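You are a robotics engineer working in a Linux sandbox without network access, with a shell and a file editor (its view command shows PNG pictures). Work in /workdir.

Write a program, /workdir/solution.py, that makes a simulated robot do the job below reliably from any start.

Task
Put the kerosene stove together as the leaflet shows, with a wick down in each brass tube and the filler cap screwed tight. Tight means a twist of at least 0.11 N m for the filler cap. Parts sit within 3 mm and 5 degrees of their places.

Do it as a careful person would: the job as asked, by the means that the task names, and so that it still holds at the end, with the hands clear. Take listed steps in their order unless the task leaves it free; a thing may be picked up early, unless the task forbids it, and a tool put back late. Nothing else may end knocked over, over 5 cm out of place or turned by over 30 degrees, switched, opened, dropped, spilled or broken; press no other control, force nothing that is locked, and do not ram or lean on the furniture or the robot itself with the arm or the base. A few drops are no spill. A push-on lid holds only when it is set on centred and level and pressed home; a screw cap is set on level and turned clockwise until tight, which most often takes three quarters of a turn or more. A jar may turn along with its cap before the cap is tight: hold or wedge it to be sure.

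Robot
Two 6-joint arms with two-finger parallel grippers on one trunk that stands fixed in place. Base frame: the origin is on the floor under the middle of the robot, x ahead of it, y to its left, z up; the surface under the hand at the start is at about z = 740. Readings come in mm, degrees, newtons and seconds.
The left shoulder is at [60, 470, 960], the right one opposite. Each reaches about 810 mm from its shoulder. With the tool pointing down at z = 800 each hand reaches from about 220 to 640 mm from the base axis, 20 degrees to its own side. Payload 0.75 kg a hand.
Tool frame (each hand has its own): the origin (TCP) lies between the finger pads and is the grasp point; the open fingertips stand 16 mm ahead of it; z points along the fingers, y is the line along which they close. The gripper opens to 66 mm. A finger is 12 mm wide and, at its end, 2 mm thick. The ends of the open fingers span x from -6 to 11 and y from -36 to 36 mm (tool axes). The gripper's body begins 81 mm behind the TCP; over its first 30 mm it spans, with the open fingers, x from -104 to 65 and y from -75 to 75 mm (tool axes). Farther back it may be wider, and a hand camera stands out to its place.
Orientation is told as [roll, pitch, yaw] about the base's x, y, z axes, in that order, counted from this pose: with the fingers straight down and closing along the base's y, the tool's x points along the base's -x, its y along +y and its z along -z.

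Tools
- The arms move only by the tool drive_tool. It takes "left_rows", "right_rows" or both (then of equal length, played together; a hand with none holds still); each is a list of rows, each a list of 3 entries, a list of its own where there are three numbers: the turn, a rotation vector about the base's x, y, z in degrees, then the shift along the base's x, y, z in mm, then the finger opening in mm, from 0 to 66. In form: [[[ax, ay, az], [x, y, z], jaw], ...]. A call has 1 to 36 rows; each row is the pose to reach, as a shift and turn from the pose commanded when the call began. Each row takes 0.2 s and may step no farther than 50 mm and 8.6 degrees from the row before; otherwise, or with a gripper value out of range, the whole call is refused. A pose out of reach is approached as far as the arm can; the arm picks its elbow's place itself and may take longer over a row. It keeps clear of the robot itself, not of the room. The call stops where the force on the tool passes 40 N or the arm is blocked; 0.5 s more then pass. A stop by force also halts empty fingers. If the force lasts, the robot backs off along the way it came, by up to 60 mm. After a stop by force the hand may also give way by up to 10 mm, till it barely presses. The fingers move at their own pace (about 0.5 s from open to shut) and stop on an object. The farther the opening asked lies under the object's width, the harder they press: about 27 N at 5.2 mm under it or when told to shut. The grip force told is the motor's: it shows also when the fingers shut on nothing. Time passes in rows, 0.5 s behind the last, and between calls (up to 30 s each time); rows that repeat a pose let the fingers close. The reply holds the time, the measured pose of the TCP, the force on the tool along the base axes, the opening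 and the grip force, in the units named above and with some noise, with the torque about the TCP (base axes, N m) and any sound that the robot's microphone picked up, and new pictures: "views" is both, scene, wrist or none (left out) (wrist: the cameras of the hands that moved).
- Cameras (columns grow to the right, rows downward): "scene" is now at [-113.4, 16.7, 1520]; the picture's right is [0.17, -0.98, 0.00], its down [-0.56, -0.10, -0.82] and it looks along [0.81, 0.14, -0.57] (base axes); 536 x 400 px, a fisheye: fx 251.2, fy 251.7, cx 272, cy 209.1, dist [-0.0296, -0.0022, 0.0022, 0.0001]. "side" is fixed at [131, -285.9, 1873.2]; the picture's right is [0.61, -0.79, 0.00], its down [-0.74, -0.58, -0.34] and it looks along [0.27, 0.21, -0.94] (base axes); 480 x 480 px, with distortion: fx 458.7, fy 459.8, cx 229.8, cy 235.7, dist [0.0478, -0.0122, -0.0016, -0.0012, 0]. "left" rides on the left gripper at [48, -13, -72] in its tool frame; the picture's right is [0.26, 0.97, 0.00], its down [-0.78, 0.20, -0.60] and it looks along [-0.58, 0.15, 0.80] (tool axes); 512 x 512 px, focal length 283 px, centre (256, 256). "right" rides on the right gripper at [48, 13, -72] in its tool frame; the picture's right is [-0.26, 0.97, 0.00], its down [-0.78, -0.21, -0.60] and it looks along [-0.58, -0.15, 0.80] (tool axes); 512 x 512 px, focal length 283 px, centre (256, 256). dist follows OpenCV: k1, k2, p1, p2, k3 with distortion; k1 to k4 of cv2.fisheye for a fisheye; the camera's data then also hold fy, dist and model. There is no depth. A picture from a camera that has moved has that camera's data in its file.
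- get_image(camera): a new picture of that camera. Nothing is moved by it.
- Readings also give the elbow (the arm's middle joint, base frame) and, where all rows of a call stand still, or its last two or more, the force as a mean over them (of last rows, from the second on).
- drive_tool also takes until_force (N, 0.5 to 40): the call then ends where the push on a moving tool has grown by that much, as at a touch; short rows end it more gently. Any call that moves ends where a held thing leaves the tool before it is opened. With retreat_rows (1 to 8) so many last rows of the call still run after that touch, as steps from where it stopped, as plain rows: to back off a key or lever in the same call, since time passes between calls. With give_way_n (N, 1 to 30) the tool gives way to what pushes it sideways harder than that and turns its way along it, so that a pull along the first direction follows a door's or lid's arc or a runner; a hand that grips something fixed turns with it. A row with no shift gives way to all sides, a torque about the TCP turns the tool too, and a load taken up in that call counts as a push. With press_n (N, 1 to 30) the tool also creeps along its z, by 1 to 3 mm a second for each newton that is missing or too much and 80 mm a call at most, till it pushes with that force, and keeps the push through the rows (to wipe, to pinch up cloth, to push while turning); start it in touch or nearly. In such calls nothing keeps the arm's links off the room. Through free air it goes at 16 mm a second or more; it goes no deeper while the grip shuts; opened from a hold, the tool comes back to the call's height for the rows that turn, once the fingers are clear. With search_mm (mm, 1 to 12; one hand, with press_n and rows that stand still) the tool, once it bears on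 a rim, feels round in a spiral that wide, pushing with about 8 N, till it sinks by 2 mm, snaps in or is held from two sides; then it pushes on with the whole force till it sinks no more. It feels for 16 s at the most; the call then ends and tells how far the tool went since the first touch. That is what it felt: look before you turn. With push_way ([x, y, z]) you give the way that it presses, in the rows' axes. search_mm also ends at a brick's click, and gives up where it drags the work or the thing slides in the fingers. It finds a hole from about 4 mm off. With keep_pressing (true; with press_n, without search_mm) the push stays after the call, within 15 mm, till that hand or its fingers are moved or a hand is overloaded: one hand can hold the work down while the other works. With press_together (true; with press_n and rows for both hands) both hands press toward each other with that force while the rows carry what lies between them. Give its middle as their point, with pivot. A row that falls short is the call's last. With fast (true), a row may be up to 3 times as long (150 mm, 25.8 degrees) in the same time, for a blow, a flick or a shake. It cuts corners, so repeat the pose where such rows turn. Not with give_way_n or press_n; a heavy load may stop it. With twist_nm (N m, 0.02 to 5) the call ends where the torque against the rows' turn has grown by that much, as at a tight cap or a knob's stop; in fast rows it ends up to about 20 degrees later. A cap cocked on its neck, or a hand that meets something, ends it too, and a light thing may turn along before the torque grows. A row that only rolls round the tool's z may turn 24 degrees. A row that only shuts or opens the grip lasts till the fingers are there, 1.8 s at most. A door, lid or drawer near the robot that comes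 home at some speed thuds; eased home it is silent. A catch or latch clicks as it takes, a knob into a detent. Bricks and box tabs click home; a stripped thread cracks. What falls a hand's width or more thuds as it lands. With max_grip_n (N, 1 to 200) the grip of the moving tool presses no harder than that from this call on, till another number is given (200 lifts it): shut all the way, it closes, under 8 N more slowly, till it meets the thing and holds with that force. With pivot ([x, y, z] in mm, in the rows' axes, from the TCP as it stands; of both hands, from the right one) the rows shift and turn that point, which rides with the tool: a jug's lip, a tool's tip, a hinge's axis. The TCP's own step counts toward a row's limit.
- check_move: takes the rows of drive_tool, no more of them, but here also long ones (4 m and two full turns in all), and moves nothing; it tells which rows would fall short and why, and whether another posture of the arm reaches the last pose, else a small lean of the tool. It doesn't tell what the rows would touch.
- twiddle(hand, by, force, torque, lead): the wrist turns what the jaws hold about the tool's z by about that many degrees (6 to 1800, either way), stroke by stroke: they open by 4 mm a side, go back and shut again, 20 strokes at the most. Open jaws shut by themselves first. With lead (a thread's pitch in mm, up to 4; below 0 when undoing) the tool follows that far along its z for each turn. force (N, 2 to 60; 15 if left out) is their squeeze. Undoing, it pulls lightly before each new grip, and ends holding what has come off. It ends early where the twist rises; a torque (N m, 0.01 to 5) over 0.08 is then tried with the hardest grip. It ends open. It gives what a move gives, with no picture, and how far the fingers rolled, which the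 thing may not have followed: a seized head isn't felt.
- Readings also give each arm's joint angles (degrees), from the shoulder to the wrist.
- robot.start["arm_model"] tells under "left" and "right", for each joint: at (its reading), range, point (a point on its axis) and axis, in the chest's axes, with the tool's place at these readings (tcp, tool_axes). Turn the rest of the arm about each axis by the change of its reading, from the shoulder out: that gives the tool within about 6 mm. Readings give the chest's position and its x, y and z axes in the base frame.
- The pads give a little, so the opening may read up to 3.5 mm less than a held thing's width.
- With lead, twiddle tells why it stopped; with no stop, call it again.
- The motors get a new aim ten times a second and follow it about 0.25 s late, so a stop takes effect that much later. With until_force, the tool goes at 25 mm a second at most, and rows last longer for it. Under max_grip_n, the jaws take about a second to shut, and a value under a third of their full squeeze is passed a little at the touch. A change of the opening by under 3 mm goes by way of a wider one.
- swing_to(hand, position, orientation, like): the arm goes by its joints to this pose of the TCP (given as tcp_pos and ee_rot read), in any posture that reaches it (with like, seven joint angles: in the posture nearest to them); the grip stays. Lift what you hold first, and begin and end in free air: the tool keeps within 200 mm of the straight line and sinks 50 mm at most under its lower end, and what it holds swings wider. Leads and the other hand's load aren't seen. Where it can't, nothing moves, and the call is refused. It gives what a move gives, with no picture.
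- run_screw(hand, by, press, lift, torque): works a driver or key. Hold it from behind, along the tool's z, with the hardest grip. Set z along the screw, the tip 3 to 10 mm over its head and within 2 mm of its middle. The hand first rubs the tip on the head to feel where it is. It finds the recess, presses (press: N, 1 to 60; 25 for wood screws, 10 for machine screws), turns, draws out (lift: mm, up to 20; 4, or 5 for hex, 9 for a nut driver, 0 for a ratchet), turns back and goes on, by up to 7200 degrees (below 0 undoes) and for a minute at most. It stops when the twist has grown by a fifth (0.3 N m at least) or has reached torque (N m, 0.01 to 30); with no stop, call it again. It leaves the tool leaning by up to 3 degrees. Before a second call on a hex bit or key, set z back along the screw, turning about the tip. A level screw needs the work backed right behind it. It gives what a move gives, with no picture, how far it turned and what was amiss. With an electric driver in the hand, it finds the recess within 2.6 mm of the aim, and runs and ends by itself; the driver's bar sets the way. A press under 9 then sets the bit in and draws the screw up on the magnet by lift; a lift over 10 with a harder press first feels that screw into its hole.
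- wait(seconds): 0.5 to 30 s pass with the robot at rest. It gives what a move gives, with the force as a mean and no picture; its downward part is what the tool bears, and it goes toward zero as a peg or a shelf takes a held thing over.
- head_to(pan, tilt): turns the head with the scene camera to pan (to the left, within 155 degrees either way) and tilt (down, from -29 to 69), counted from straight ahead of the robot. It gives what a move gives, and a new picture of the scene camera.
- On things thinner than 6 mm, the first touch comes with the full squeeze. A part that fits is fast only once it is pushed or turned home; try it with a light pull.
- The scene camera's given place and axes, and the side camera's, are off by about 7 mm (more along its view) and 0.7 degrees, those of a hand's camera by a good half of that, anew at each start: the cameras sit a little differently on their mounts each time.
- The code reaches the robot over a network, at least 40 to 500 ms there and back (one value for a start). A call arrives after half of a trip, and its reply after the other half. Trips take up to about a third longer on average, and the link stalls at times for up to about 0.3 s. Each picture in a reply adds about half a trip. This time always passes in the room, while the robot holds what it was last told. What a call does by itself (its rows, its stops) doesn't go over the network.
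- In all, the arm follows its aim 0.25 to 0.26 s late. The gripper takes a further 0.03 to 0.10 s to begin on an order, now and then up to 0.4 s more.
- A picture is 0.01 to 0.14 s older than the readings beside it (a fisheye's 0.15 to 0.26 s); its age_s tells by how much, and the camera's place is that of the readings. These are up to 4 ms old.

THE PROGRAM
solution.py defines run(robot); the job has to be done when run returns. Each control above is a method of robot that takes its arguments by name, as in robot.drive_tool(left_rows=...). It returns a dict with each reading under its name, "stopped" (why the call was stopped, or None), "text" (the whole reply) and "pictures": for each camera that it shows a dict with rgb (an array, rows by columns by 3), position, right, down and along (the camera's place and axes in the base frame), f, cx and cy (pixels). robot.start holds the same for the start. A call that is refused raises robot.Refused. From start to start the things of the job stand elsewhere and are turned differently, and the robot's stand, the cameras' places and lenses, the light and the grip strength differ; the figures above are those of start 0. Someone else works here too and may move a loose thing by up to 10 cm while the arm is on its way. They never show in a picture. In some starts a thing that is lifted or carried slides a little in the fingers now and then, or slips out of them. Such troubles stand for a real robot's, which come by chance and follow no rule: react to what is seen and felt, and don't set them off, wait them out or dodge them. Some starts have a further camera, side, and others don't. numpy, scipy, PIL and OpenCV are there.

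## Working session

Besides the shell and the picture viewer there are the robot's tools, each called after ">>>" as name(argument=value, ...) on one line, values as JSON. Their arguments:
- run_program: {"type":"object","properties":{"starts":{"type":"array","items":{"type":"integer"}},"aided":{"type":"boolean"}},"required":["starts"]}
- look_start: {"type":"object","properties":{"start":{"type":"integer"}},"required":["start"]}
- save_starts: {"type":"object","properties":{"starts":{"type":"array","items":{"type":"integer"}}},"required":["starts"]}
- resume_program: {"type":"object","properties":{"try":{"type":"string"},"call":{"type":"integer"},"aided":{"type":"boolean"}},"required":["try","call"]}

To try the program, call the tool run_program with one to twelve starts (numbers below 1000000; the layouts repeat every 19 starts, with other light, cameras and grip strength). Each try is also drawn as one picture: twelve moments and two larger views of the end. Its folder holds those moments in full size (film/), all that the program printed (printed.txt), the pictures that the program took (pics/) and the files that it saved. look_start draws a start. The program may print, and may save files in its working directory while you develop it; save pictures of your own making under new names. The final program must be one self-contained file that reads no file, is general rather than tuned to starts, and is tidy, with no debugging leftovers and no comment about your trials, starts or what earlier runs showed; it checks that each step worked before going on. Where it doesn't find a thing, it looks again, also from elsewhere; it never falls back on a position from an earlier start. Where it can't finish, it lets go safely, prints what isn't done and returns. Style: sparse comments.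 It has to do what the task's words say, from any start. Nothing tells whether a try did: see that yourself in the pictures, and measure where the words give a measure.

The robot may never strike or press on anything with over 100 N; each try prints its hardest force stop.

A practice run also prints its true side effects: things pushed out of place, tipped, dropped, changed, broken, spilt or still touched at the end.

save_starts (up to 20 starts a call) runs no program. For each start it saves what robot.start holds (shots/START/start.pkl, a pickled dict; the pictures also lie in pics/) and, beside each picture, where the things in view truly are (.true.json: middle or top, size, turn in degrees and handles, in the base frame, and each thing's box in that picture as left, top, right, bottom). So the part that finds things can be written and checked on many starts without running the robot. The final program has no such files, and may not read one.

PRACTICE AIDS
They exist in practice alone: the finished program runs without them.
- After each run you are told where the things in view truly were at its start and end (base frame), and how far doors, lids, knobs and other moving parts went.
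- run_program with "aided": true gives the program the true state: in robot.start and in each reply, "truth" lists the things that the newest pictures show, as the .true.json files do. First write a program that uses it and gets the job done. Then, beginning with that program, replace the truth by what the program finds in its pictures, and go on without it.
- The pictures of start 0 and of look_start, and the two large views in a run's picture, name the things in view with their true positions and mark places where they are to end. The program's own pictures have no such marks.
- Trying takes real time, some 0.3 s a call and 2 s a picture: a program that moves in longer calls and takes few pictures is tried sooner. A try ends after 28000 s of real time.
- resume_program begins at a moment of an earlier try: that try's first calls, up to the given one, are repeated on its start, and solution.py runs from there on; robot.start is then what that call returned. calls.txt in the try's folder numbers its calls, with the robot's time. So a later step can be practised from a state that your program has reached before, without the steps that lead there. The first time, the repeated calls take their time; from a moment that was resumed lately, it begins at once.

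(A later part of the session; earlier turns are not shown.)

```bash
cd /workdir; cat src/g_world.py src/h_motion.py src/i_search.py
```

```text
# ---------------------------------------------------------------- things and how they are seen

class Thing:
    """A rigid thing whose pose is kept relative to its carrier: the table, a hand, the block or the tank."""

    def __init__(self, name, shape, belief, period=0):
        self.name, self.shape, self.belief, self.period = name, shape, belief, period
        self.state = belief.claim([0] * 6)
        self.carrier, self.offset, self.known, self.heading = None, np.eye(4), False, None

    @property
    def parts(self):
        return [self.state] + (self.carrier.parts if self.carrier else [])

    @property
    def place(self):
        return self.pose()[:3, 3]

    def local(self, x=None):
        return self.offset @ to_pose((self.belief.x if x is None else x)[self.state])

    def pose(self, x=None):
        if self.carrier is None:
            return self.local(x)
        return (self.carrier.tool(x=x) if isinstance(self.carrier, Arm) else self.carrier.pose(x)) @ self.local(x)

    def put(self, carrier, offset, sigmas):
        self.carrier, self.offset, self.known = carrier, offset, True
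        self.belief.fade(self.state, 0, sigmas)

    def stand(self, frame, doubt, turned=5):
        self.put(None, shift(frame[0, 3], frame[1, 3], TABLE) @ spin(bearing(frame[:3, 0])),
                 (0.02, 0.02, turned if self.period else 0.02, doubt, doubt, 0.1))

    def doubt(self, spread):
        self.offset = self.local()
        self.belief.x[self.state] = 0
        self.belief.cov[self.state, self.state] += spread

    def nudge(self, distance):
        """Allows for the thing having been pushed along the table by about that much."""
        self.doubt(play(0, 0, distance / 2 * (self.period > 0), distance, distance, 0))

    def sliding(self, angle):
        """The play of a held thing that swivels by about that much between the pads, and slides a little."""
        moves = shift(*PAD) @ pose(turn(1, 1)) @ shift(*-PAD), shift(x=0.5), shift(z=0.5)
        moves = np.array([to_vector(inv(self.local()) @ move @ self.local()) for move in moves])
        return angle ** 2 * (moves.T @ moves + play(1, 1, self.period > 0, 0.5, 0.5, 0.5) / 30)


class View:
    """A picture together with the uncertain pose of the camera that took it."""

    def __init__(self, data, arm=None, error=None):
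        self.picture, self.arm, self.error = Picture(data), arm, error
        if arm:
            arm.read_pose(self.picture.camera @ inv(camera_mount(arm.side)))
            cover_hand(self.picture, inv(arm.camera()), arm.opening)

    def camera(self, x):
        return self.arm.tool(x=x) @ self.arm.camera(x) if self.arm else self.picture.camera @ to_pose(x[self.error])

    def model(self, thing):
        """The thing's pose in the camera's frame as a function of the state, and the states that matter."""
        if self.arm and thing.carrier is self.arm:
            return lambda x: inv(self.arm.camera(x)) @ thing.local(x), [self.arm.mount, thing.state]
        own = self.arm.parts if self.arm else [self.error]
        return lambda x: inv(self.camera(x)) @ thing.pose(x), own + thing.parts


class World:
    def __init__(self, robot):
        self.robot, self.belief = robot, Filter()
        self.arms = [Arm(robot, name, self.belief) for name in ("right", "left")]
        self.head_error = self.belief.claim([0.5, 0.5, 0.5, 4, 4, 7])
        self.tank = Thing("tank", tank_shape(), self.belief, 120)
        self.block = Thing("wick block", block_shape(), self.belief, 180)
        self.cap = Thing("filler cap", cap_shape(), self.belief)
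        self.narrow = Thing("narrow sleeve", narrow_shape(), self.belief)
        self.wide = Thing("wide sleeve", wide_shape(), self.belief)
        self.shield = Thing("heat shield", shield_shape(), self.belief)
        self.support = Thing("pan support", support_shape(), self.belief, 120)
        self.wicks = [Thing("wick", wick_shape(), self.belief) for _ in HOLES]
        for wick, hole in zip(self.wicks, HOLES):
            wick.put(self.block, shift(hole[0], hole[1], 6), (0.3, 0.3, 0, 0.2, 0.2, 0.1))
        self.things = [self.tank, self.shield, self.block, self.support, self.wide, self.narrow, self.cap] + self.wicks

    def present(self):
        return [thing for thing in self.things if thing.known and getattr(thing.carrier, "known", True)]

    def guess(self, view, thing):
        """Where a thing, with all that it carries, is expected in a picture."""
        back, shape, screens = view.camera(self.belief.x), thing.shape, []
        for other in self.present():
            if other is not thing and other.carrier is not thing:
                screens.append((inv(other.pose()) @ back, other.shape.solids))
        for other in self.things:
            if other.known and other.carrier is thing:
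                shape = shape.carrying(other.local(), other.shape)
        frame, spread = self.belief.expect(*view.model(thing))
        signed = thing.carrier is None or thing in self.wicks and thing.carrier is not view.arm
        return Fit(view.picture, shape, frame, spread, signed, screens)

    def match(self, view, thing, least=0.4):
        """Looks for a thing near where it is expected and learns from it; None if it is out of sight."""
        guess = self.guess(view, thing)
        return self.accept(view, thing, best_fit(guess), least) if len(guess.visible()) >= 12 else None

    def accept(self, view, thing, fit, least):
        if fit.score < least or fit.surprise() > 30:
            return False
        self.belief.update(*view.model(thing), fit)
        thing.heading = bearing(thing.pose()[:3, 0])
        return True

    def other(self, arm):
        return self.arms[arm is self.arms[0]]

    def view(self, arm):
        view, other = View(self.robot.get_image(camera=arm.name)["pictures"][arm.name], arm), self.other(arm)
        frame = inv(view.camera(self.belief.x)) @ other.tool()
        if frame[2, 3] > 100:
            cover_hand(view.picture, frame, other.opening, HAND_BOXES)
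        return view

    def calibrate_mount(self, views):
        """Finds how the camera sits on the hand from the open fingers, which stay sharp in a mean picture."""
        arm, picture = views[0].arm, copy.copy(views[0].picture)
        picture.log, picture.slopes = np.mean([view.picture.log for view in views], 0), {}
        picture.free = np.pad(np.ones(np.subtract(picture.free.shape, 8), np.uint8), 4)
        model = (lambda x: inv(arm.camera(x)), [arm.mount])
        fit = best_fit(Fit(picture, finger_shape(arm.opening), *self.belief.expect(*model), True), reach=3.6)
        if fit.score > 0.45:
            self.belief.update(*model, fit)
        return fit.score > 0.45


# ---------------------------------------------------------------- moving among the things

CLUTTER = 130  # no way across the table goes lower than this, as not all that stands there is known


class Trouble(Exception):
    """A step did not work."""


class Lost(Trouble):
    """A search of the whole table was in vain."""


def load_balls(frame, shape):
    points = [(x, y, 0) + polar(r, angle, z) for x, y, r, low, high, _ in shape.body
              for z in (low, high) for angle in range(0, 360, 20 if r > 20 else 90)]
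    return np.pad(apply(frame, points), ((0, 0), (0, 1)))


def raised(frame, height):
    return shift(z=max(height - frame[2, 3], 0)) @ frame


def clearance(frame, balls, solids):
    return gap(np.c_[apply(frame, balls[:, :3]), balls[:, 3]], solids)


def room_for(thing, frame, solids):
    """How far a thing standing at this pose would be from the solids."""
    balls = np.array([(x, y, 20, r) for x, y, r, _, _, _ in thing.shape.body])
    return clearance(frame, balls, solids) if len(solids) else math.inf


class Motion(World):
    def __init__(self, robot):
        super().__init__(robot)
        self.bounds, self.edge = {}, 0.0

    def bodies(self, *ignored):
        return [body for thing in self.present() if thing not in ignored and thing.carrier not in (*self.arms, *ignored)
                for body in move_solids(thing.pose(), thing.shape.body)]

    def obstacles(self, *ignored, floor=-6, crowd=()):
        return np.array([solid(MIDDLE, 3000, 0, TABLE + floor), *self.bounds.values(), *self.bodies(*ignored), *crowd])

    def route(self, arm, goal):
        """The lowest way to a pose that is clear: up, across by the joints, and down."""
        crowd = self.other(arm).columns(self.other(arm).q)
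        balls, start, solids = hand_balls(arm.side, arm.opening), arm.tool(), self.obstacles(crowd=crowd)
        if arm.held:
            balls = np.vstack([balls, load_balls(arm.held.local(), arm.held.shape)])
        high = solids if norm((goal - start)[:2, 3]) < 80 else self.obstacles(floor=CLUTTER, crowd=crowd)

        def room(path, among=solids):
            return min(clearance(arm.tool(q), balls, among) for q in path)

        ends, options = min(room([arm.q, arm.joints(goal)]), 8), []
        for height in np.arange(max(start[2, 3], goal[2, 3]), 1200, 20):
            up, down = arm.straight(raised(start, height)), arm.straight(goal, raised(goal, height))
            over = arm.joints(raised(goal, height))
            across = list(np.linspace(up[-1], over, int(np.abs(over - up[-1]).max() / 3) + 2))
            options.append((min(room(across, high) - 20, room(up + down) - ends + 2), up + [over] + down))
            if options[-1][0] >= 0:
                break
        spare, path = max(options, key=lambda option: option[0])
        if spare < -12:
            raise Trouble("no clear way for the %s arm" % arm.name)
        return path

    @staticmethod
    def move(arm, path, *how):
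        stopped = arm.follow(path, *how)
        if stopped:
            raise Trouble("the %s arm was stopped: %s" % (arm.name, stopped))

    def travel(self, arm, goal):
        self.park(self.other(arm))
        self.move(arm, self.route(arm, goal))

    def park(self, arm):
        if arm.tool()[1, 3] * arm.side > -490 or arm.tool()[2, 3] < 1050:
            self.move(arm, self.route(arm, pointing((330, -arm.side * 520, 1080), 0, 10)))

    def vantage(self, arm, target, distance, swings, tilts=(0, 12, 24, 36), crowd=()):
        """A pose in reach from which the hand's camera sees a place from that far, or as near as can be."""
        solids, balls = self.obstacles(floor=CLUTTER, crowd=crowd), hand_balls(arm.side, 66)
        for swing, farther, tilt in itertools.product(swings, range(0, 600, 25), tilts):
            tool = pointing((0, 0, 0), bearing(target - arm.shoulder) + swing, tilt)
            sight = tool @ camera_mount(arm.side)
            tool[:3, 3] = target - apply(sight, unit(np.array([0, -0.25, 1])) * (distance + farther))
            if arm.strain(tool) < 0.8 and clearance(tool, balls, solids) > 30:
                return tool
        raise Trouble("the %s arm cannot look there" % arm.name)

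    def watch(self, holder, goal):
        """Brings the free hand to where it sees the held thing from the side as the holder goes down to a pose."""
        arm, thing, options = self.other(holder), holder.held, []
        frame, crowd = goal @ thing.local(), holder.columns(holder.q) + holder.columns(holder.joints(goal))
        focus, bodies = frame[:3, 3] + (0, 0, thing.shape.height / 2 + 15), self.bodies()
        for swing, tilt in itertools.product(range(-45, 46, 15), (35, 20)):
            with contextlib.suppress(Trouble):
                tool = self.vantage(arm, focus, 210 + thing.shape.height / 2, [swing], [tilt], crowd)
                eye = (tool @ arm.camera())[:3, 3]
                rows, shown = thing.shape.outline(apply(inv(frame), eye))
                shade = np.mean([hidden(apply(shift(z=up) @ frame, rows[shown, :3]), eye, bodies) for up in (0, 20)])
                abreast = abs(unit((focus - eye)[:2]) @ goal[:2, 1])
                options.append((norm(focus - eye) / 100 + 4 * shade - 3 * abreast - tilt / 60, tool))
        if not options:
            raise Trouble("the %s arm cannot look there" % arm.name)
        arm.jaw = 66
        self.move(arm, self.route(arm, min(options, key=lambda option: option[0])[1]))


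# ---------------------------------------------------------------- finding things

WORK_AREA = (220, 740), (-565, 605)


class Search(Motion):
    def sweep(self, view, thing):
        """Poses on the table at which a picture may show a thing, the likeliest first."""
        camera, peaks, fits = view.camera(self.belief.x), [], []
        back, tile = inv(camera), (camera[2, 3] - TABLE) / 6
        thing.carrier = None
        guess = self.guess(view, thing)
        guess.spread = np.diag([0, 0, 0, tile / 2, tile / 2, 0]) ** 2
        for x, y in itertools.product(*(np.arange(low + tile / 2, high, tile) for low, high in WORK_AREA)):
            if view.picture.open_at(view.picture.project(apply(back, [(x, y, TABLE)])))[0]:
                for angle in range(0, thing.period or 1, 20):
                    guess.frame = back @ shift(x, y, TABLE) @ spin(angle)
                    peaks += guess.scan(2.5 if thing.period else 1.5, 1.15, 1, points=80)
        spread, others = np.diag([0.1, 0.1, 8 if thing.period else 0, 8, 8, 1]) ** 2, self.bodies(thing)
        for _, peak in sorted(peaks, key=lambda peak: -peak[0]):
            if len(fits) < 16 and room_for(thing, camera @ peak, others) > -12:
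                fits.append(Fit(view.picture, guess.shape, peak, spread, True, guess.screens).refine((3, 2, 2)))
        fits.sort(key=lambda fit: -fit.support / max(fit.count, 0.45 * len(guess.shape.rows)))
        frames = [camera @ fit.frame for fit in fits if fit.score > 0.2]
        return [frame for i, frame in enumerate(frames) if all(norm((frame - f)[:2, 3]) > 30 for f in frames[:i])]

    def recognize(self, view, thing, frame):
        """Tries a thing in all its turns near a pose, and keeps it if it shows; its last heading breaks a tie."""
        def guess_at(angle):
            thing.stand(shift(*frame[:3, 3]) @ spin(angle), 14, 8)
            return self.guess(view, thing)

        def facing(fit):
            return bearing((view.camera(self.belief.x) @ fit.frame)[:3, 0])

        def rank(fit):
            return fit.merit() - (0 if thing.heading is None else abs(wrap(facing(fit) - thing.heading)) / 12)

        guesses = [guess_at(bearing(frame[:3, 0]) + angle) for angle in range(0, thing.period or 1, 30)]
        best = max(map(best_fit, guesses), key=Fit.merit)
        if thing.period:
            best = max((best.turned(angle).refine([5]) for angle in range(0, thing.period, 5)), key=Fit.merit)
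            best = max(best.refine(), best_fit(guess_at(facing(best))), key=Fit.merit)
            best = max((best.turned(angle).refine((2, 2)) for angle in range(0, 360, thing.period)), key=rank)
        fit = guess_at(facing(best))
        fit.frame = best.frame
        thing.known = fit.refine((3, 2, 2)).count > 0.15 * len(fit.shape.rows) and self.accept(view, thing, fit, 0.45)
        return thing.known

    def lookout(self, place, distance, swing=0.0, arm=None):
        """A picture of a place, by the nearer of the empty hands unless one is named."""
        arm = arm or min(self.arms, key=lambda arm: norm(place - arm.shoulder) + 1000 * (arm.held is not None))
        arm.jaw = arm.jaw if arm.held else 66
        self.travel(arm, self.vantage(arm, place, distance, (swing, swing / 2, 0)))
        return self.view(arm)

    def overview(self):
        for arm in self.arms:
            self.park(arm)
        return View(self.robot.head_to(pan=0, tilt=48)["pictures"]["scene"], error=self.head_error)

    def find(self, thing, overview=None):
        """Takes a close look at each place that the head's camera, and then a hand's, suggests."""
        thing.known = False
        spots = [np.array([x, y, TABLE]) for y in (0, -250, 250, -480, 480) for x in (380, 580)]
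        for spot in [None] + spots:
            view = (overview or self.overview()) if spot is None else self.lookout(spot, 420)
            for frame in self.sweep(view, thing)[:3]:
                thing.stand(frame, 14)
                target = thing.place + (0, 0, thing.shape.height / 2)
                if self.recognize(self.lookout(target, 220 + thing.shape.height / 2), thing, frame):
                    return self.fence()
        raise Lost("the %s is nowhere to be seen" % thing.name)

    def fence(self):
        """Keeps the hands off the leaflet behind the tank and off whatever stands beyond the stove's parts."""
        if self.tank.known:
            self.bounds.setdefault("leaflet", solid(self.tank.place + (500, 0, 0), 300, 0, TABLE + 270))
        if all(thing.known for thing in self.things[:7]):
            self.edge = max(self.edge, *(thing.place[1] + 85 for thing in self.things[:7]))
            self.bounds["beyond"] = solid((400, self.edge + 3000), 3000, 0, TABLE + CLUTTER)

    def look(self, arm, *needed):
        """Checks the things that the hand is to work on, and those that stand near it."""
        view, tool = self.view(arm), arm.tool()[:3, 3]
        for thing in self.present():
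            if thing not in needed and thing.carrier is None and norm((thing.place - tool)[:2]) < 250:
                if len(self.guess(view, thing).visible()) > 0.45 * len(thing.shape.rows):
                    self.track(view, thing, 0.25)
        for thing in needed:
            self.track(view, thing, 0.3)
        return view

    def track(self, view, thing, least):
        thing.nudge(0.1)
        if self.match(view, thing, least) is False:
            thing.nudge(5)
            if not self.match(view, thing, least + 0.1):
                thing.known = False
                raise Trouble("the %s is not where it was" % thing.name)

    def calibrate(self, arm):
        """Learns the errors of an arm and its camera from several views of the table."""
        views = []
        for distance, swing in ((330, 0), (280, 35), (280, -35), (240, 0)):
            views.append(self.lookout(self.tank.place + (0, 0, 90), distance, swing, arm))
            if len(views) == 3:
                self.calibrate_mount(views)
            for thing in self.present():
                if thing.carrier is None and thing is not self.tank:
                    if len(self.guess(views[-1], thing).visible()) > 40:
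                        self.match(views[-1], thing, 0.5)
            if not self.match(views[-1], self.tank):
                self.find(self.tank)

    def survey(self):
        for arm in self.arms:
            self.move(arm, [arm.joints(pointing((*arm.tool()[:2, 3], 1060), 0, 10))])
        overview = self.overview()
        for thing in self.things[:7]:
            if not thing.known:
                self.find(thing, overview)
        for arm in self.arms:
            self.calibrate(arm)
        return True
```

```bash
cd /workdir; cat src/j_plan.py src/k_steps.py src/l_job.py
```

```text
# ---------------------------------------------------------------- which hand, and how

EASY, POSSIBLE = 0.9, 1.15
CAP_LOOSE, CAP_HOME, CAP_PITCH = 65.0, 59.0, 2.0

# grips: tool poses in the part's frame. jaws: the openings to go round it, while holding it, and to let it go.
# fall, entry, rise: the heights over a seat at which it is let go, leaves its guide, and clears all else.
Handling = collections.namedtuple("Handling", "grips jaws seats fall entry rise")
Choice = collections.namedtuple("Choice", "cost arm grip angle")
NO_CHOICE = Choice(math.inf, None, None, 0)


def cheapest(choices):
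    return min([NO_CHOICE, *choices], key=lambda choice: choice.cost)


def grasp(point, tilt):
    return pointing(point, 0, tilt) @ shift(*-PAD)


def wall_grips(radius, height):
    return [grasp((0, side * radius, height), tilt) @ shift(x=-tilt / 20)
            for tilt in (0, 15, 25, 35) for side in (1, -1)]


def fin_grips():
    return [spin(fin - 90 * side) @ grasp((0, side * 60, 9.2 + tilt / 12), tilt) @ shift(x=-tilt / 12)
            for tilt in (0, 12, 25) for side in (1, -1) for fin in (30, 90)]


def towed(frame, post, step):
    """Where the tank slides to when one post is drawn a short way."""
    lever = frame[:3, :3] @ post
    swing = np.cross(lever, step) / (107 ** 2 + lever @ lever)
    return shift(*step - np.cross(swing, lever)) @ frame @ spin(math.degrees(swing[2]))


class Planner(Search):
    def __init__(self, robot):
        super().__init__(robot)
        burner = [shift(z=92)]
        wick = Handling([grasp((0, 0, 48), tilt) for tilt in (0, 15, 25, 35, 45)], (24, 8.3, 20),
                        [shift(*tube[:2], 72) for tube in TUBES], 18, 32, 58)
        self.handling = {
            self.cap: Handling([grasp((0, 0, 11), tilt) for tilt in (0, 10, 20, 30)], (44, 28.5, 40),
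                               [shift(*NECK[:2], CAP_LOOSE)], -2, 7, 45),
            self.narrow: Handling([grasp((0, 0, 69), tilt) for tilt in (0, 15, 25, 35)], (66, 54.6, 64),
                                  burner, -1, 11, 48),
            self.wide: Handling(wall_grips(47, 69), (18, 2.4, 10), burner, -1, 11, 90),
            self.shield: Handling(wall_grips(61.8, 85), (18, 2.4, 10), burner, -1, 11, 115),
            self.support: Handling(fin_grips(), (52, 35.6, 46), [shift(z=190)], 2, 12, 35),
            **{thing: wick for thing in self.wicks}}

    @staticmethod
    def effort(arm, tool, balls, rise, solids, limit=EASY):
        """How hard it is for a hand to come straight down to a pose; infinite where it should not try."""
        if norm(apply(tool, (0, 0, -HAND)) - arm.shoulder) > REACH + 25:
            return math.inf
        strain = max(arm.strain(tool), arm.strain(shift(z=rise) @ tool))
        if strain > limit:
            return math.inf
        squeeze = max(0, 12 - min(clearance(shift(z=h) @ tool, balls, solids) for h in (0, rise / 3, rise))) / 10
        twist = abs(wrap(bearing(-tool[:3, 0]) - bearing(tool[:3, 3] - arm.shoulder)))
        tilt = 180 - lean(tool)
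        return strain ** 2 + squeeze ** 2 + twist / 1000 + tilt / 120 if squeeze < limit else math.inf

    def best_turn(self, arm, thing, frame, grip, opening, rise, solids, limit=EASY):
        balls = hand_balls(arm.side, opening)
        return cheapest(Choice(self.effort(arm, frame @ spin(angle) @ grip, balls, rise, solids, limit),
                               arm, grip, angle) for angle in range(0, 360, thing.period or 10))

    def turn_at(self, arm, thing, seat, grip, solids, limit=EASY):
        way = self.handling[thing]
        return self.best_turn(arm, thing, shift(z=way.fall) @ seat, grip, way.jaws[2], way.rise - way.fall, solids, limit)

    def ways_to_take(self, thing, frame):
        """The best turn for each hand and grip, for a thing standing at this pose."""
        way, solids = self.handling[thing], self.obstacles(thing)
        return [self.best_turn(arm, thing, frame, grip, way.jaws[0], 45, solids)
                for arm in self.arms for grip in way.grips]

    def ways_to_seat(self, thing, seat):
        way, solids = self.handling[thing], self.obstacles(thing)
        return [self.turn_at(arm, thing, self.tank.pose() @ seat, grip, solids)
                for arm in self.arms for grip in way.grips]

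    @staticmethod
    def both(takes, puts):
        """The best of the ways to take a thing that also serve to put it down."""
        return cheapest(take._replace(cost=take.cost + put.cost) for take, put in zip(takes, puts))

    def pair(self, things, seats):
        """The next thing and its seat, with the ways to take and to seat it; the hardest seat goes first."""
        takes = [self.ways_to_take(thing, thing.pose()) for thing in things]
        puts = [self.ways_to_seat(things[0], seat) for seat in seats]
        costs = np.array([[min(self.both(take, put).cost, 9 + min(cheapest(take).cost, 9) + min(cheapest(put).cost, 9))
                           for put in puts] for take in takes])
        i, k = min(zip(*linear_sum_assignment(costs)),
                   key=lambda at: costs[at] if costs[at] >= 9 else -cheapest(puts[at[1]]).cost)
        return things[i], seats[k], takes[i], puts[k]

    def stopover(self, thing, arrival, puts):
        """A free spot on the table where a thing can change hands or grip, and the way to bring it there."""
        others = [*self.bounds.values(), *self.bodies(thing)]
        spots = [shift(x, y, TABLE) for x in range(300, 520, 25) for y in range(-250, 260, 25)]
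        rooms = [room_for(thing, spot, others) for spot in spots]
        ranks = [max(norm(spot[:3, 3] - arm.shoulder) for arm in self.arms) - 3 * min(room, 60)
                 for spot, room in zip(spots, rooms)]
        best, tried = (NO_CHOICE, None), []
        for i in np.argsort(ranks):
            if rooms[i] > 12 and len(tried) < 8 and all(norm(spots[i] - spot) > 45 for spot in tried):
                tried.append(spots[i])
                there = self.ways_to_take(thing, spots[i])
                first = arrival(spots[i], there)
                onward = (self.both(there, puts) if puts else cheapest(there)).cost
                first = first._replace(cost=first.cost + onward + 5 / min(rooms[i], 50))
                best = min(best, (first, spots[i]), key=lambda option: option[0].cost)
        if not best[0].arm:
            raise Trouble("the %s is out of reach" % thing.name)
        return best

    def strokes(self):
        """How to turn the cap: a choice whose angle begins a stroke, and the stroke's length."""
        best, solids = (NO_CHOICE, 0), self.obstacles(self.cap)
        frame = self.tank.pose() @ shift(*NECK[:2], 61)
        for arm, grip in itertools.product(self.arms, self.handling[self.cap].grips):
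            balls = hand_balls(arm.side, 40)
            costs = [self.effort(arm, frame @ spin(angle) @ grip, balls, 20, solids) for angle in range(0, 360, 10)]
            for first, steps in itertools.product(range(36), range(2, 7)):
                cost = max(costs[first - k] for k in range(steps + 1)) + 7 / steps + (steps < 4)
                if cost < best[0].cost:
                    best = Choice(cost, arm, grip, 10 * first), 10 * steps
        return best

    def haul(self, seat, arms):
        """How to draw the tank by a post so that a seat comes nearer to one of these arms: a choice, post and shift."""
        tank, others, options = self.tank.pose(), [*self.bounds.values(), *self.bodies(self.tank)], []
        least = min(room_for(self.tank, tank, others) - 1, 15)

        def remoteness(frame):
            return min(norm((frame @ seat)[:2, 3] - arm.shoulder[:2]) for arm in arms)

        for k, heading in itertools.product(range(3), range(0, 360, 15)):
            frame = tank
            for length in range(10, 130, 10):
                frame = towed(frame, POSTS[k], polar(10, heading))
                if room_for(self.tank, frame, others) < least or frame[0, 3] < 360:
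                    break
                options.append((max(remoteness(frame), remoteness(tank) - 70) + 0.15 * length, k, heading, length))
        solids = self.obstacles()
        for value, k, heading, length in sorted(options):
            if value > remoteness(tank) - 5:
                break
            post, move, choices = tank @ shift(*POSTS[k]), polar(length, heading), []
            beside = solids[np.hypot(*(solids[:, :2] - post[:2, 3]).T) > 1]
            for arm, tilt, angle in itertools.product(self.arms, (0, 15), range(0, 360, 15)):
                grip, balls = grasp((0, 0, 178), tilt), hand_balls(arm.side, 40)
                tool = post @ spin(angle) @ grip
                cost = self.effort(arm, tool, balls, 40, beside) + self.effort(arm, shift(*move) @ tool, balls, 40, others)
                choices.append(Choice(cost, arm, shift(*POSTS[k]) @ spin(angle) @ grip, 0))
            if cheapest(choices).arm:
                return cheapest(choices), POSTS[k], move
        return None


# ---------------------------------------------------------------- the steps

OVER_TANK = TABLE + 235


class Steps(Planner):
    def __init__(self, robot):
        super().__init__(robot)
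        self.seated, self.turned = {}, 0.0

    def reach_down(self, arm, goal, opening, *guides):
        """Brings the open fingers down to goal(), correcting by what the camera shows on the way."""
        arm.jaw = opening
        self.travel(arm, raised(shift(z=60) @ goal(), OVER_TANK))
        self.look(arm, *guides)
        self.travel(arm, shift(z=28) @ goal())
        self.look(arm, *guides)
        arm.settle(shift(z=20) @ goal(), 0.8)
        self.move(arm, arm.straight(goal()), 10)
        self.look(arm, *guides)
        arm.settle(goal(), 0.8, 3)

    def holds(self, arm, thing):
        return arm.opening > 0.8 and abs(arm.opening - self.handling[thing].jaws[1]) < 4

    def gauge(self, arm, *guides):
        """Finds how the held thing sits in the fingers; a slide has to explain both hands' pictures better."""
        thing, belief, outcomes = arm.held, self.belief, []
        if not self.holds(arm, thing):
            raise Trouble("the %s has slipped" % thing.name)
        views = [self.look(hand, *guides) for hand in (self.other(arm), arm)]
        thing.doubt(thing.sliding(1))
        before = belief.x, belief.cov
        for slide, order in ((0, views), (8, views), (8, views[::-1])):
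            belief.x, belief.cov = copy.deepcopy(before)
            thing.doubt(thing.sliding(slide))
            for view in order:
                self.match(view, thing, 0.3)
            fits = [self.guess(view, thing).refine((2, 2)) for view in views]
            outcomes.append((sum(map(Fit.merit, fits)) - slide / 2, fits, belief.x, belief.cov))
        _, fits, belief.x, belief.cov = max(outcomes, key=lambda outcome: outcome[0])
        self.debug = [round(o[0], 1) for o in outcomes], [(round(f.score, 2), f.count) for f in fits]
        if max(map(Fit.merit, fits)) < 2:
            raise Trouble("the %s does not sit in the fingers as it should" % thing.name)

    def take(self, thing, choice):
        arm, grip = choice.arm, spin(choice.angle) @ choice.grip
        self.reach_down(arm, lambda: thing.pose() @ grip, self.handling[thing].jaws[0], thing.carrier or thing)
        arm.set_jaw(0)
        if not self.holds(arm, thing):
            raise Trouble("the fingers missed the %s" % thing.name)
        if thing.carrier:
            thing.carrier.nudge(1)
        gripped = inv(arm.tool()) @ thing.pose()
        centred = shift(y=-apply(gripped @ grip, PAD)[1]) @ gripped
        thing.put(arm, centred, (0.8, 0.8, 0.8 * (thing.period > 0), 0.6, 0.6, 1))
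        arm.held = thing
        self.move(arm, arm.straight(shift(z=45) @ arm.tool()), 15)
        if not self.holds(arm, thing):
            raise Trouble("the %s has slipped" % thing.name)

    def lower(self, arm, target, way, *guides):
        """Sets the held thing down at target(), measuring it against its goal on the way."""
        thing = arm.held

        def goal(height):
            return shift(z=height) @ target() @ inv(thing.local())

        self.travel(arm, goal(max(way.rise, (OVER_TANK - 15 - target()[2, 3]) * len(guides))))
        if guides:
            self.look(arm, *guides)
            self.move(arm, arm.straight(goal(way.rise)), 20)
        self.watch(arm, goal(way.fall))
        self.gauge(arm, *guides)
        if math.isinf(self.effort(arm, goal(way.fall), hand_balls(arm.side, way.jaws[2]), 20, self.obstacles(), 1.25)):
            raise Trouble("the %s has turned in the fingers" % thing.name)
        arm.settle(goal(way.rise), 2, 2)
        self.move(arm, arm.straight(goal(way.entry + 8)), 20)
        arm.settle(goal(way.entry + 8), 1, 3)
        self.gauge(arm, *guides)
        arm.settle(goal(way.entry + 7), 0.5)
        for height in (max(way.entry - 3, 3), way.fall):
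            self.move(arm, arm.straight(goal(height)), 5, True)
        for guide in guides:
            guide.nudge(0.5)
        self.gauge(arm, *guides)
        miss = inv(target()) @ thing.pose()
        if miss[2, 3] > max(way.entry - 4.5, 4) or norm(miss[:2, 3]) > 3.5 or lean(miss) > 5:
            raise Trouble("the %s does not go down into its place" % thing.name)

    def let_go(self, arm, opening):
        arm.set_jaw(opening)
        arm.held = None
        self.move(arm, arm.straight(shift(z=40) @ arm.tool()), 15)

    def set_aside(self, arm, spot):
        thing = arm.held
        try:
            self.lower(arm, lambda: spot, self.handling[thing]._replace(fall=-2, entry=0, rise=35))
        except Trouble:
            if not self.holds(arm, thing):
                raise
            self.travel(arm, shift(z=20) @ spot @ inv(thing.local()))
            arm.follow(arm.straight(spot @ inv(thing.local())), 5, True)
        thing.stand(thing.pose(), 2, 2)
        self.let_go(arm, self.handling[thing].jaws[2])

    def set_in(self, arm, seat, angle):
        thing, way = arm.held, self.handling[arm.held]
        self.lower(arm, lambda: self.tank.pose() @ seat @ spin(angle), way, self.tank)
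        thing.put(self.tank, seat, [0] * 6)
        self.let_go(arm, way.jaws[2])
        self.check_seat(thing, seat, self.other(arm))

    def check_seat(self, thing, seat, arm):
        """Makes sure that a thing sits in its seat, with more pictures from elsewhere if the first leaves a doubt."""
        self.seated.pop(thing, None)
        place, shown = apply(self.tank.pose() @ seat, (0, 0, thing.shape.height / 2)), False
        for swing in (None, 0, 40, -40):
            thing.put(self.tank, seat, [0] * 6)
            view = self.view(arm) if swing is None else self.lookout(place, 200, swing)
            self.track(view, self.tank, 0.3)
            thing.doubt(play(4, 4, 3 * (thing.period > 0), 2, 2, 4))
            shown = self.match(view, thing)
            miss = inv(seat) @ thing.local()
            if shown and abs(miss[2, 3] + 1) < 4 and norm(miss[:2, 3]) < 3.5 and lean(miss) < 4:
                thing.put(self.tank, seat, [0] * 6)
                self.seated[thing] = seat
                return
        thing.known = bool(shown)
        raise Trouble("the %s does not sit in its place" % thing.name)

    def tow(self, seat, arms):
        """Draws the tank nearer by one of its posts, if there is room for that."""
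        plan = self.haul(seat, arms)
        if plan:
            (_, arm, grip, _), post, move = plan
            self.reach_down(arm, lambda: self.tank.pose() @ grip, 40, self.tank)
            arm.set_jaw(0)
            if abs(arm.opening - 14.5) > 4:
                raise Trouble("the fingers missed the post")
            frame, start = self.tank.pose(), arm.tool()
            self.tank.known = False
            self.move(arm, arm.straight(shift(*move) @ start), 5, True)
            for _ in range(10):
                frame = towed(frame, post, (arm.tool() - start)[:3, 3] * (0.1, 0.1, 0))
            self.let_go(arm, 40)
            self.tank.stand(frame, 8)
            if not self.recognize(self.lookout(frame[:3, 3] + (0, 0, 90), 300), self.tank, frame):
                raise Trouble("the tank is not where it was drawn to")
        return bool(plan)

    def screw(self, choice, length):
        """Turns the cap stroke by stroke until it has stopped the hand several times over."""
        arm, stops = choice.arm, 0

        def tool(angle, press=0.0):
            return self.cap_frame() @ shift(z=-press) @ spin(choice.angle - angle) @ choice.grip

        self.reach_down(arm, lambda: tool(0), 40, self.tank)
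        for stroke in itertools.count(1):
            arm.set_jaw(0)
            if not self.holds(arm, self.cap):
                raise Trouble("the fingers missed the filler cap")
            before = arm.tool()
            stopped = arm.follow([arm.joints(tool(angle, 1.5)) for angle in range(5, length + 1, 5)], 40, True,
                                 twist_nm=0.22 if stops == 1 else 0.15)
            angle = max(wrap(bearing(before[:3, 1]) - bearing(arm.tool()[:3, 1])), 0)
            stops = stops + 1 if stopped or stops == 1 else 0
            self.turned += angle
            self.tank.nudge(0.7)
            self.cap.offset = inv(self.tank.pose()) @ self.cap_frame()
            arm.set_jaw(40)
            if stops == 3 or self.turned > 2500:
                break
            self.move(arm, [arm.joints(tool(back)) for back in np.linspace(angle, 0, 5)[1:]], 40)
            if stroke % 3 == 0 or stopped:
                self.look(arm, self.tank)
            arm.settle(tool(0), 0.8, 2)
        self.let_go(arm, 40)
        self.check_seat(self.cap, shift(*NECK[:2], CAP_HOME), arm)
        if stops < 3:
            raise Trouble("the filler cap does not get tight")

    def cap_frame(self):
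        return self.tank.pose() @ shift(*NECK[:2], max(CAP_HOME, CAP_LOOSE - CAP_PITCH * self.turned / 360))


# ---------------------------------------------------------------- the job

class Job(Steps):
    def __init__(self, robot):
        super().__init__(robot)
        self.tight = False

    def advance(self, things):
        """One move toward having these things on the tank; true when they all are."""
        waiting = [thing for thing in things if thing not in self.seated]
        if not waiting:
            return True
        taken = [self.seated[thing] for thing in things if thing in self.seated]
        seats = [seat for seat in self.handling[waiting[0]].seats if not any(seat is other for other in taken)]
        holder = next((arm for arm in self.arms if arm.held), None)
        if holder:
            self.unload(holder, seats)
            return False
        thing, seat, takes, puts = self.pair(waiting, seats)
        direct, taker = self.both(takes, puts), cheapest(takes).arm
        if direct.arm:
            self.take(thing, direct)
            self.unload(direct.arm, [seat])
        elif not taker:
            raise Trouble("the %s is out of reach" % thing.name)
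        elif not cheapest(puts).arm:
            if not self.tow(seat, [taker]) and not self.tow(seat, self.arms):
                raise Trouble("the place of the %s is out of reach" % thing.name)
        elif len(waiting) < 3 or not self.tow(seat, [taker]):
            choice, spot = self.stopover(thing, lambda _, there: self.both(takes, there), puts)
            self.take(thing, choice)
            self.unload(choice.arm, [], spot)
        return False

    def unload(self, arm, seats, spot=None):
        """Puts the held thing into the best of the seats, or else on the table."""
        thing, grip, solids = arm.held, inv(arm.held.local()), self.obstacles()

        def on_table(frame, _=None):
            return self.best_turn(arm, thing, frame, grip, self.handling[thing].jaws[2], 45, solids, POSSIBLE)

        choice, seat = min(((self.turn_at(arm, thing, self.tank.pose() @ seat, grip, solids, POSSIBLE), seat)
                            for seat in seats), key=lambda option: option[0].cost, default=(NO_CHOICE, None))
        if choice.arm:
            return self.set_in(arm, seat, choice.angle)
        if spot is None or not on_table(spot).arm:
            _, spot = self.stopover(thing, on_table, None)
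        self.set_aside(arm, spot @ spin(on_table(spot).angle))

    def tighten(self):
        if self.advance([self.cap]) and not self.tight:
            choice, length = self.strokes()
            if length >= 40 or not self.tow(shift(*NECK), self.arms):
                if not choice.arm:
                    raise Trouble("the filler cap is out of reach")
                self.screw(choice, length)
                self.tight = True
        return self.tight

    def recover(self):
        """Lifts the hands straight up and finds again what has moved."""
        for arm in self.arms:
            if arm.held and not self.holds(arm, arm.held):
                arm.held.known, arm.held = False, None
            if not arm.held and arm.jaw == 0:
                arm.set_jaw(min(arm.opening + 12, 66))
            if arm.tool()[2, 3] < OVER_TANK + 60:
                arm.follow(arm.straight(raised(arm.tool(), OVER_TANK + 80)), 15)
        for thing in self.things:
            if not thing.known:
                self.find(thing)

    def persist(self, step):
        """Repeats a step until it reports that it is done, and recovers from troubles on the way."""
        troubles, shaken = 0, False
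        for _ in range(40):
            try:
                if shaken:
                    self.recover()
                shaken = False
                if step():
                    return
            except (Trouble, self.robot.Refused) as trouble:
                print("Trouble:", trouble)
                troubles, shaken = troubles + 1 + 3 * isinstance(trouble, Lost), True
                if troubles > 7:
                    break
        raise Trouble("no way to go on")

    def withdraw(self):
        """Puts down what is still held and takes the hands away."""
        for arm in sorted(self.arms, key=lambda arm: not arm.held):
            with contextlib.suppress(Trouble, self.robot.Refused):
                if arm.held:
                    self.unload(arm, [])
            with contextlib.suppress(Trouble, self.robot.Refused):
                if arm.jaw == 0:
                    self.let_go(arm, min(arm.opening + 12, 66))
                self.park(arm)

    def work(self):
        steps = [("find the parts", self.survey), ("screw the filler cap tight", self.tighten)]
        steps += [("put in the " + name, functools.partial(self.advance, things)) for name, things in (
            ("wicks", self.wicks), ("narrow sleeve", [self.narrow]), ("wide sleeve", [self.wide]),
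            ("heat shield", [self.shield]), ("pan support", [self.support]))]
        try:
            while steps:
                self.persist(steps[0][1])
                steps.pop(0)
        except Trouble:
            pass
        self.withdraw()
        print("Not done: " + "; ".join(name for name, _ in steps) if steps else "The stove is put together.")


def run(robot):
    Job(robot).work()
```

```bash
cd /workdir; cat dev/trace.py; cat dev/lg.sh; ls runs | tail -40; grep -h "check_seat" -A6 runs/019_*/log.txt | head -80
```

```text
import time, traceback
np.set_printoptions(precision=1,suppress=True,linewidth=170)
NAMES={'stove tank':'tank','wick block':'block','filler cap':'cap','narrow pierced sleeve':'narrow','wide pierced sleeve':'wide','heat shield':'shield','pan support':'support'}
class Spy:
    def __init__(s,r): s.r=r; s.start=r.start; s.Refused=r.Refused; s.n=0; s.truth=r.start.get('truth'); s.last=r.start; s.seen={}
    def __getattr__(s,k):
        def f(**a):
            s.n+=1; o=getattr(s.r,k)(**a); s.last=o
            if o.get('truth') and o.get('pictures'):
                s.truth=o['truth']
                for t in s.truth:
                    if t['name']=='stove wick':
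                        if t['tilt']>20 and norm(np.subtract(t['centre'],s.seen.get('w',0)))>3: s.seen['w']=t['centre']; LOG('  TRUTH wick',t['centre'],t['yaw'],t['tilt'])
                    elif t['name'] in NAMES:
                        c=np.array(t['centre']); old=s.seen.get(t['name'],(c,t['yaw'])); s.seen[t['name']]=(c,t['yaw'])
                        held=any(a.held is getattr(JOB[0],NAMES[t['name']]) for a in JOB[0].arms)
                        if norm(c-old[0])>12 and not held: LOG('  TRUTH moved',t['name'],old[0],c,old[1],t['yaw'],t['tilt'])
            if k!='get_image':
                if o.get('stopped'): LOG('  stopped:',o['stopped'][:150])
                for l in o['text'].split('\n'):
                    if any(w in l.lower() for w in('sound','reach','short','click','thud','crack','heard')): LOG('  text:',l[:200])
            return o
        return f
_log=open('log.txt','w'); SPY=[None]; JOB=[None]
def LOG(*a): print('[%d]'%SPY[0].n,*a,file=_log,flush=True)
def TRUTH(th):
    c=[t for t in SPY[0].truth or [] if t['name']=='stove wick' and th.name=='wick' or getattr(JOB[0],NAMES.get(t['name'],'x'),0) is th]
    if not c: return ''
    t=min(c,key=lambda t:norm(np.subtract(t['centre'],th.place)[:2])); return 'true %s y%s t%s z%s'%(t['centre'],t['yaw'],t['tilt'],t['foot_top_z'])
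_match=World.accept
def match(self,v,thing,f,*a,**k):
    r=_match(self,v,thing,f,*a,**k)
    LOG('  see %s %s %.2f/%.0f n%d'%(thing.name,'ok' if r else 'NO',f.score,f.surprise(),f.count),to_vector(inv(f.prior)@f.frame))
    if getattr(v,'im',None) is None: v.n=SPY[0].n; v.im=(255*(np.clip(np.exp(v.picture.log)-10,0,255)[:,:,::-1]/255)**.75).astype(np.uint8); v.im=cv2.resize(v.im,None,fx=1.5,fy=1.5,interpolation=cv2.INTER_CUBIC)
    rows=f.visible()
    if len(rows):
        for u in f.picture.trace(f.frame,rows)[0]: cv2.circle(v.im,tuple(int(x) for x in((u+.5)*1.5-.5)*16),12,(0,255,0) if r else(0,0,255),-1,cv2.LINE_AA,4)
    cv2.putText(v.im,str(v.n),(5,20),0,.7,(0,255,255),2); cv2.imwrite('v%04d.jpg'%v.n,v.im,[1,80])
    return r
World.accept=match
def ST(a): return 'op %.1f grip %.0f F%s T%s'%(a.opening,a.grip,a.force,(100*a.torque).round())
def _d(x):
    if isinstance(x,(Thing,Arm)): return x.name
    if isinstance(x,Choice): return '<%.2f %s t%.0f a%d>'%(x.cost,x.arm.name,180-lean(x.grip),x.angle) if x.arm else '<none>'
    if isinstance(x,np.ndarray): return str(x[:3,3] if x.shape==(4,4) else x) if x.size<17 else '..'
    if isinstance(x,(list,tuple)): return '['+' '.join(_d(y) for y in x)+']' if len(x)<4 else '[..]'
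    return '%.1f'%x if isinstance(x,float) else str(x) if isinstance(x,(int,bool,str,type(None))) else '.'
def _wrap(cls,name,after=None,before=True):
    g=getattr(cls,name)
    def f(self,*a,**k):
        if before: LOG(name.upper(),*[_d(x) for x in a])
        try: r=g(self,*a,**k)
        except Trouble as e:
            if not hasattr(e,'told'): e.told=1; LOG('TROUBLE in',name,e)
            raise
        if after: LOG('  =',name,after(self,r,*a))
        return r
    setattr(cls,name,f)
for _n in('take','set_in','set_aside','tow','screw','recover','find','calibrate','survey'): _wrap(Job,_n)
_wrap(Job,'recognize',lambda W,r,v,th,f:'%s %s y%.0f %s'%(r,th.place,bearing(th.pose()[:3,0]),TRUTH(th)),False)
_wrap(Job,'calibrate_mount',lambda W,r,v:'%s %s'%(r,W.belief.x[v[0].arm.mount]),False)
_wrap(Job,'gauge',lambda W,r,a,*_:'op %.1f F%s pad %s tilt %.1f lean %.1f %s %s'%(a.opening,a.force,apply(inv(a.held.local()),PAD),180-lean(inv(a.held.local())),lean(a.held.pose()),a.held.place,TRUTH(a.held)),False)
_wrap(Job,'watch',lambda W,r,a,g:'%s t%.0f y%.0f'%(W.other(a).tool()[:3,3]-g[:3,3],180-lean(W.other(a).tool()),bearing(-W.other(a).tool()[:3,0])-bearing(-g[:3,0])),False)
_wrap(Job,'check_seat',lambda W,r,th,*_:TRUTH(th),False)
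_sj=Arm.set_jaw
def set_jaw(a,o,**k): _sj(a,o,**k); LOG('  jaw',o,ST(a))
Arm.set_jaw=set_jaw
def run(robot):
    robot=SPY[0]=Spy(robot); W=JOB[0]=Job(robot); t=time.process_time()
    try: W.work()
    except Exception: LOG(traceback.format_exc()); print(traceback.format_exc()[-600:])
    LOG('END cpu %.0f turned %.0f'%(time.process_time()-t,W.turned),robot.last.get('clock'))
import pickle
_snaps=open('snaps.pkl','wb'); _view=World.view
def view(W,arm):
    v=_view(W,arm); o=W.arms+W.things
    pickle.dump(dict(n=SPY[0].n,arm=arm.name,x=W.belief.x.copy(),cov=W.belief.cov.astype(np.float64),truth=SPY[0].truth,arms=[(a.q,a.opening,o.index(a.held) if a.held else None) for a in W.arms],
        seated=[(o.index(t),[k for k,q in enumerate(W.handling[t].seats) if q is m][0]) for t,m in W.seated.items() if t is not W.cap],bands=[(a.band,a.band_cov,a.aim,a.jaw,a.shoulder) for a in W.arms],bounds=(W.bounds,W.edge,W.turned,W.tight),
        things=[(o.index(t.carrier) if t.carrier else None,t.offset,t.known) for t in W.things]),_snaps); _snaps.flush(); return v
World.view=view
#!/bin/bash
# dev/lg.sh run from to
awk -v a=$2 -v b=$3 '{n=substr($1,2)+0; if(n>=a&&n<=b)print}' /workdir/runs/$1/log.txt | sed 's/  */ /g; s/\[ /[/g; s/-0\. /0 /g; s/ 0\. / 0 /g; s/-0\.\]/0]/g'
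015_start14
015_start5
015_start8
016_start14
016_start5
016_start8
017_start5
018_start0
018_start14
018_start17
018_start8
019_start12
019_start15
019_start18
019_start20
019_start21
019_start23
019_start24
019_start26
019_start29
019_start3
019_start6
019_start9
020_start11
021_start12
021_start26
021_start3
021_start9
022_start0
022_start1
022_start10
022_start12
022_start2
022_start26
022_start3
022_start4
022_start5
022_start6
022_start8
022_start9
[91]   = check_seat [ 0.1 -0.   0.  -0.2 -0.   0.3] true [415.0, 13.0, 813.0] y-115.0 t0 z[805.0, 821.0]
[91] SCREW <1.79 left t20 a200> 50
[93]   see tank ok 0.72/5 n427 [-0.2  0.2 -0.2 -0.6  0.8  0.7]
[95]   see tank ok 0.67/4 n212 [-0.1  0.1  0.   0.2 -0.1 -1.1]
[99]   see tank ok 0.60/2 n194 [-0.1  0.  -0.1  0.   0.3 -0.4]
[101]   jaw 0 op 28.3 grip 33 F[ 2.5 -2.1 -0.7] T[-2.  2. -6.]
[103]   jaw 40 op 40.3 grip 0 F[ 0.3 -3.  -1.3] T[-4. -6.  5.]
--
[229]   = check_seat [ 0.  -0.  -0.  -0.3 -0.1  0.5] true [414.0, 17.0, 807.0] y-127.0 t0 z[799.0, 815.0]
[229] TAKE wick <0.73 left t35 a0>
[234]   see wick block ok 0.60/1 n119 [-0.1 -0.2 -0.1  0.4 -0.8 -0.4]
[241]   see wick block ok 0.59/0 n119 [-0.   0.   0.1  0.1  0.   0.2]
[245]   jaw 0 op 8.0 grip 33 F[-0.8 -0.5 -0.1] T[ 1. -5.  2.]
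[247]   shift? wick 0.55 0.54 n24  [-0.1 -1.2 -0.   0.8 -0.  -0.5]
[247]   see wick ok 0.55/0 n24 [-0.3 -0.   0.   0.1 -0.1  0.1]
--
[264]   = check_seat [ 0.  -0.   0.  -0.  -0.   0.1] true [536.0, 3.0, 840.0] y-35.0 t0 z[812.0, 868.0]
[264] TAKE wick <0.58 left t25 a10>
[266]   see heat shield ok 0.81/0 n195 [ 0.1  0.1  0.  -0.4  0.5 -0.5]
[266]   see wick block ok 0.82/3 n133 [-0.  -0.   0.9  0.5  0.7 -0.1]
[268]   see wick block ok 0.69/1 n143 [ 0.  -0.1  0.3  0.2  0.7 -0. ]
[275]   see wick block ok 0.58/1 n106 [-0.  -0.   0.  -0.3  0.2  0.3]
[279]   jaw 0 op 8.1 grip 33 F[-0.1  0.3  0.2] T[ 0. -6. -1.]
--
[302]   = check_seat [-0.1  0.1  0.   0.1  0.2 -0.1] true [505.0, 53.0, 840.0] y-42.0 t0 z[812.0, 868.0]
[302] TAKE wick <0.65 left t35 a20>
[304]   see heat shield ok 0.77/0 n200 [-0.   0.   0.  -0.3  0.2 -0.3]
[304]   see wick block ok 0.80/0 n26 [-0.  -0.   0.   0.3  0.2  0. ]
[306]   see wick block ok 0.62/1 n126 [-0.  -0.1  0.3  1.1  0.1  0.1]
[313]   see wick block ok 0.67/0 n96 [ 0.  -0.   0.   0.   0.   0.2]
[317]   jaw 0 op 8.4 grip 33 F[ 1.   0.2 -0.4] T[4. 1. 0.]
--
[71]   = check_seat [-0.  -0.   0.  -0.2  0.   0.2] true [327.0, -84.0, 813.0] y-16.0 t0 z[805.0, 821.0]
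[71] SCREW <1.58 right t30 a210> 60
[73]   see wick block ok 0.77/1 n193 [-0.  -0.1  0.1  1.  -0.8 -0.7]
[73]   see tank ok 0.76/4 n401 [-0.2  0.1  0.   0.3  0.3 -0.4]
[75]   see wick block ok 0.71/1 n78 [-0.1 -0.   0.1  0.6 -1.4 -0.1]
[75]   see tank ok 0.67/4 n245 [-0.2  0.  -0.1  0.4  0.2 -0.9]
[78]   see tank ok 0.60/1 n242 [-0.   0.   0.   0.1 -0.2 -0.3]
--
[179]   = check_seat [-0.1  0.   0.  -0.2 -0.   0.7] true [324.0, -94.0, 807.0] y-13.0 t0 z[799.0, 815.0]
[179] TAKE wick <0.43 right t25 a180>
[181]   see wick block ok 0.83/2 n186 [ 0.1 -0.1 -0.1  0.5  0.4 -1.8]
[183]   see wick block ok 0.73/1 n133 [ 0.1  0.  -0.1 -0.3 -0.2 -0.1]
[187]   see wick block ok 0.60/1 n105 [-0.   0.  -0.   0.1  0.2  0.2]
[188]   jaw 0 op 8.3 grip 26 F[0.3 0.5 2.8] T[-6.  7.  1.]
[190]   shift? wick 0.72 n22
--
[211]   = check_seat [-0.  -0.1  0.  -0.1 -0.1  0.3] true [447.0, -95.0, 840.0] y-135.0 t0 z[812.0, 868.0]
[211] TAKE wick <0.63 left t25 a10>
[214]   see wick block ok 0.83/2 n132 [ 0.  -0.2  0.7  1.9  0.3  0.1]
[216]   see wick block ok 0.77/1 n140 [ 0.  -0.   0.1 -0.5  0.7 -0.1]
[221]   see wick block ok 0.67/0 n106 [ 0.  -0.   0.   0.2  0.  -0.2]
[222]   jaw 0 op 8.3 grip 26 F[0.3 0.8 2.8] T[ 4. -2.  1.]
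[224]   shift? wick 0.86 n22
--
[242]   = check_seat [-0.1 -0.   0.   0.1  0.2  0.4] true [411.0, -49.0, 840.0] y-76.0 t0 z[812.0, 868.0]
[242] TAKE wick <0.63 right t35 a180>
[245]   see wide sleeve ok 0.62/1 n144 [ 0.   0.1 -0.  -0.2 -0.  -0.8]
[245]   see wick block ok 0.83/1 n25 [-0.   0.   0.3  0.6 -1.1  0. ]
[247]   see wick block ok 0.78/1 n129 [ 0.1  0.1  0.2 -0.4 -0.3  0.1]
[253]   see wick block ok 0.70/1 n112 [ 0.  -0.   0.1 -0.3  0.2 -0.1]
[257]   jaw 0 op 8.5 grip 26 F[ 0.7  2.2 -0.7] T[ 4. -5. -2.]
--
[277]   = check_seat [-0.1 -0.1  0.  -0.1  0.1  0. ] true [443.0, -62.0, 840.0] y-133.0 t0 z[812.0, 868.0]
[277] TAKE wick <0.59 left t25 a20>
[280]   see wick block ok 0.80/1 n85 [-0.  -0.1 -0.2  1.9 -0.4  0.3]
[282]   see wick block ok 0.71/1 n143 [ 0.1  0.1 -0.2 -0.4  0.  -0.2]
[289]   see wick block ok 0.59/0 n129 [-0.1  0.  -0.1 -0.1 -0.2 -0.2]
[290]   jaw 0 op 8.4 grip 26 F[-0.2  0.8  1.8] T[ 2.  3. -2.]
[292]   shift? wick 0.65 0.66 n22  [-0.3  1.  -0.  -0.9  0.1  1.1]
--
[309]   = check_seat [-0.1  0.   0.   0.   0.2  0.3] true [384.0, -69.0, 840.0] y-82.0 t0 z[812.0, 868.0]
[309] TAKE wick <0.48 right t25 a190>
[313]   see wick block ok 0.86/0 n97 [-0.  -0.  -0.2  0.8 -0.3  0. ]
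[315]   see wick block ok 0.78/0 n97 [ 0.   0.1 -0.1 -0.5 -0.   0.2]
[321]   see wick block ok 0.65/1 n82 [-0.  -0.  -0.1  0.1  0.  -0.4]
[322]   jaw 0 op 8.3 grip 26 F[-2.  -3.5  2.2] T[ 6.  0. -2.]
[324]   shift? wick 0.90 n22
--
```

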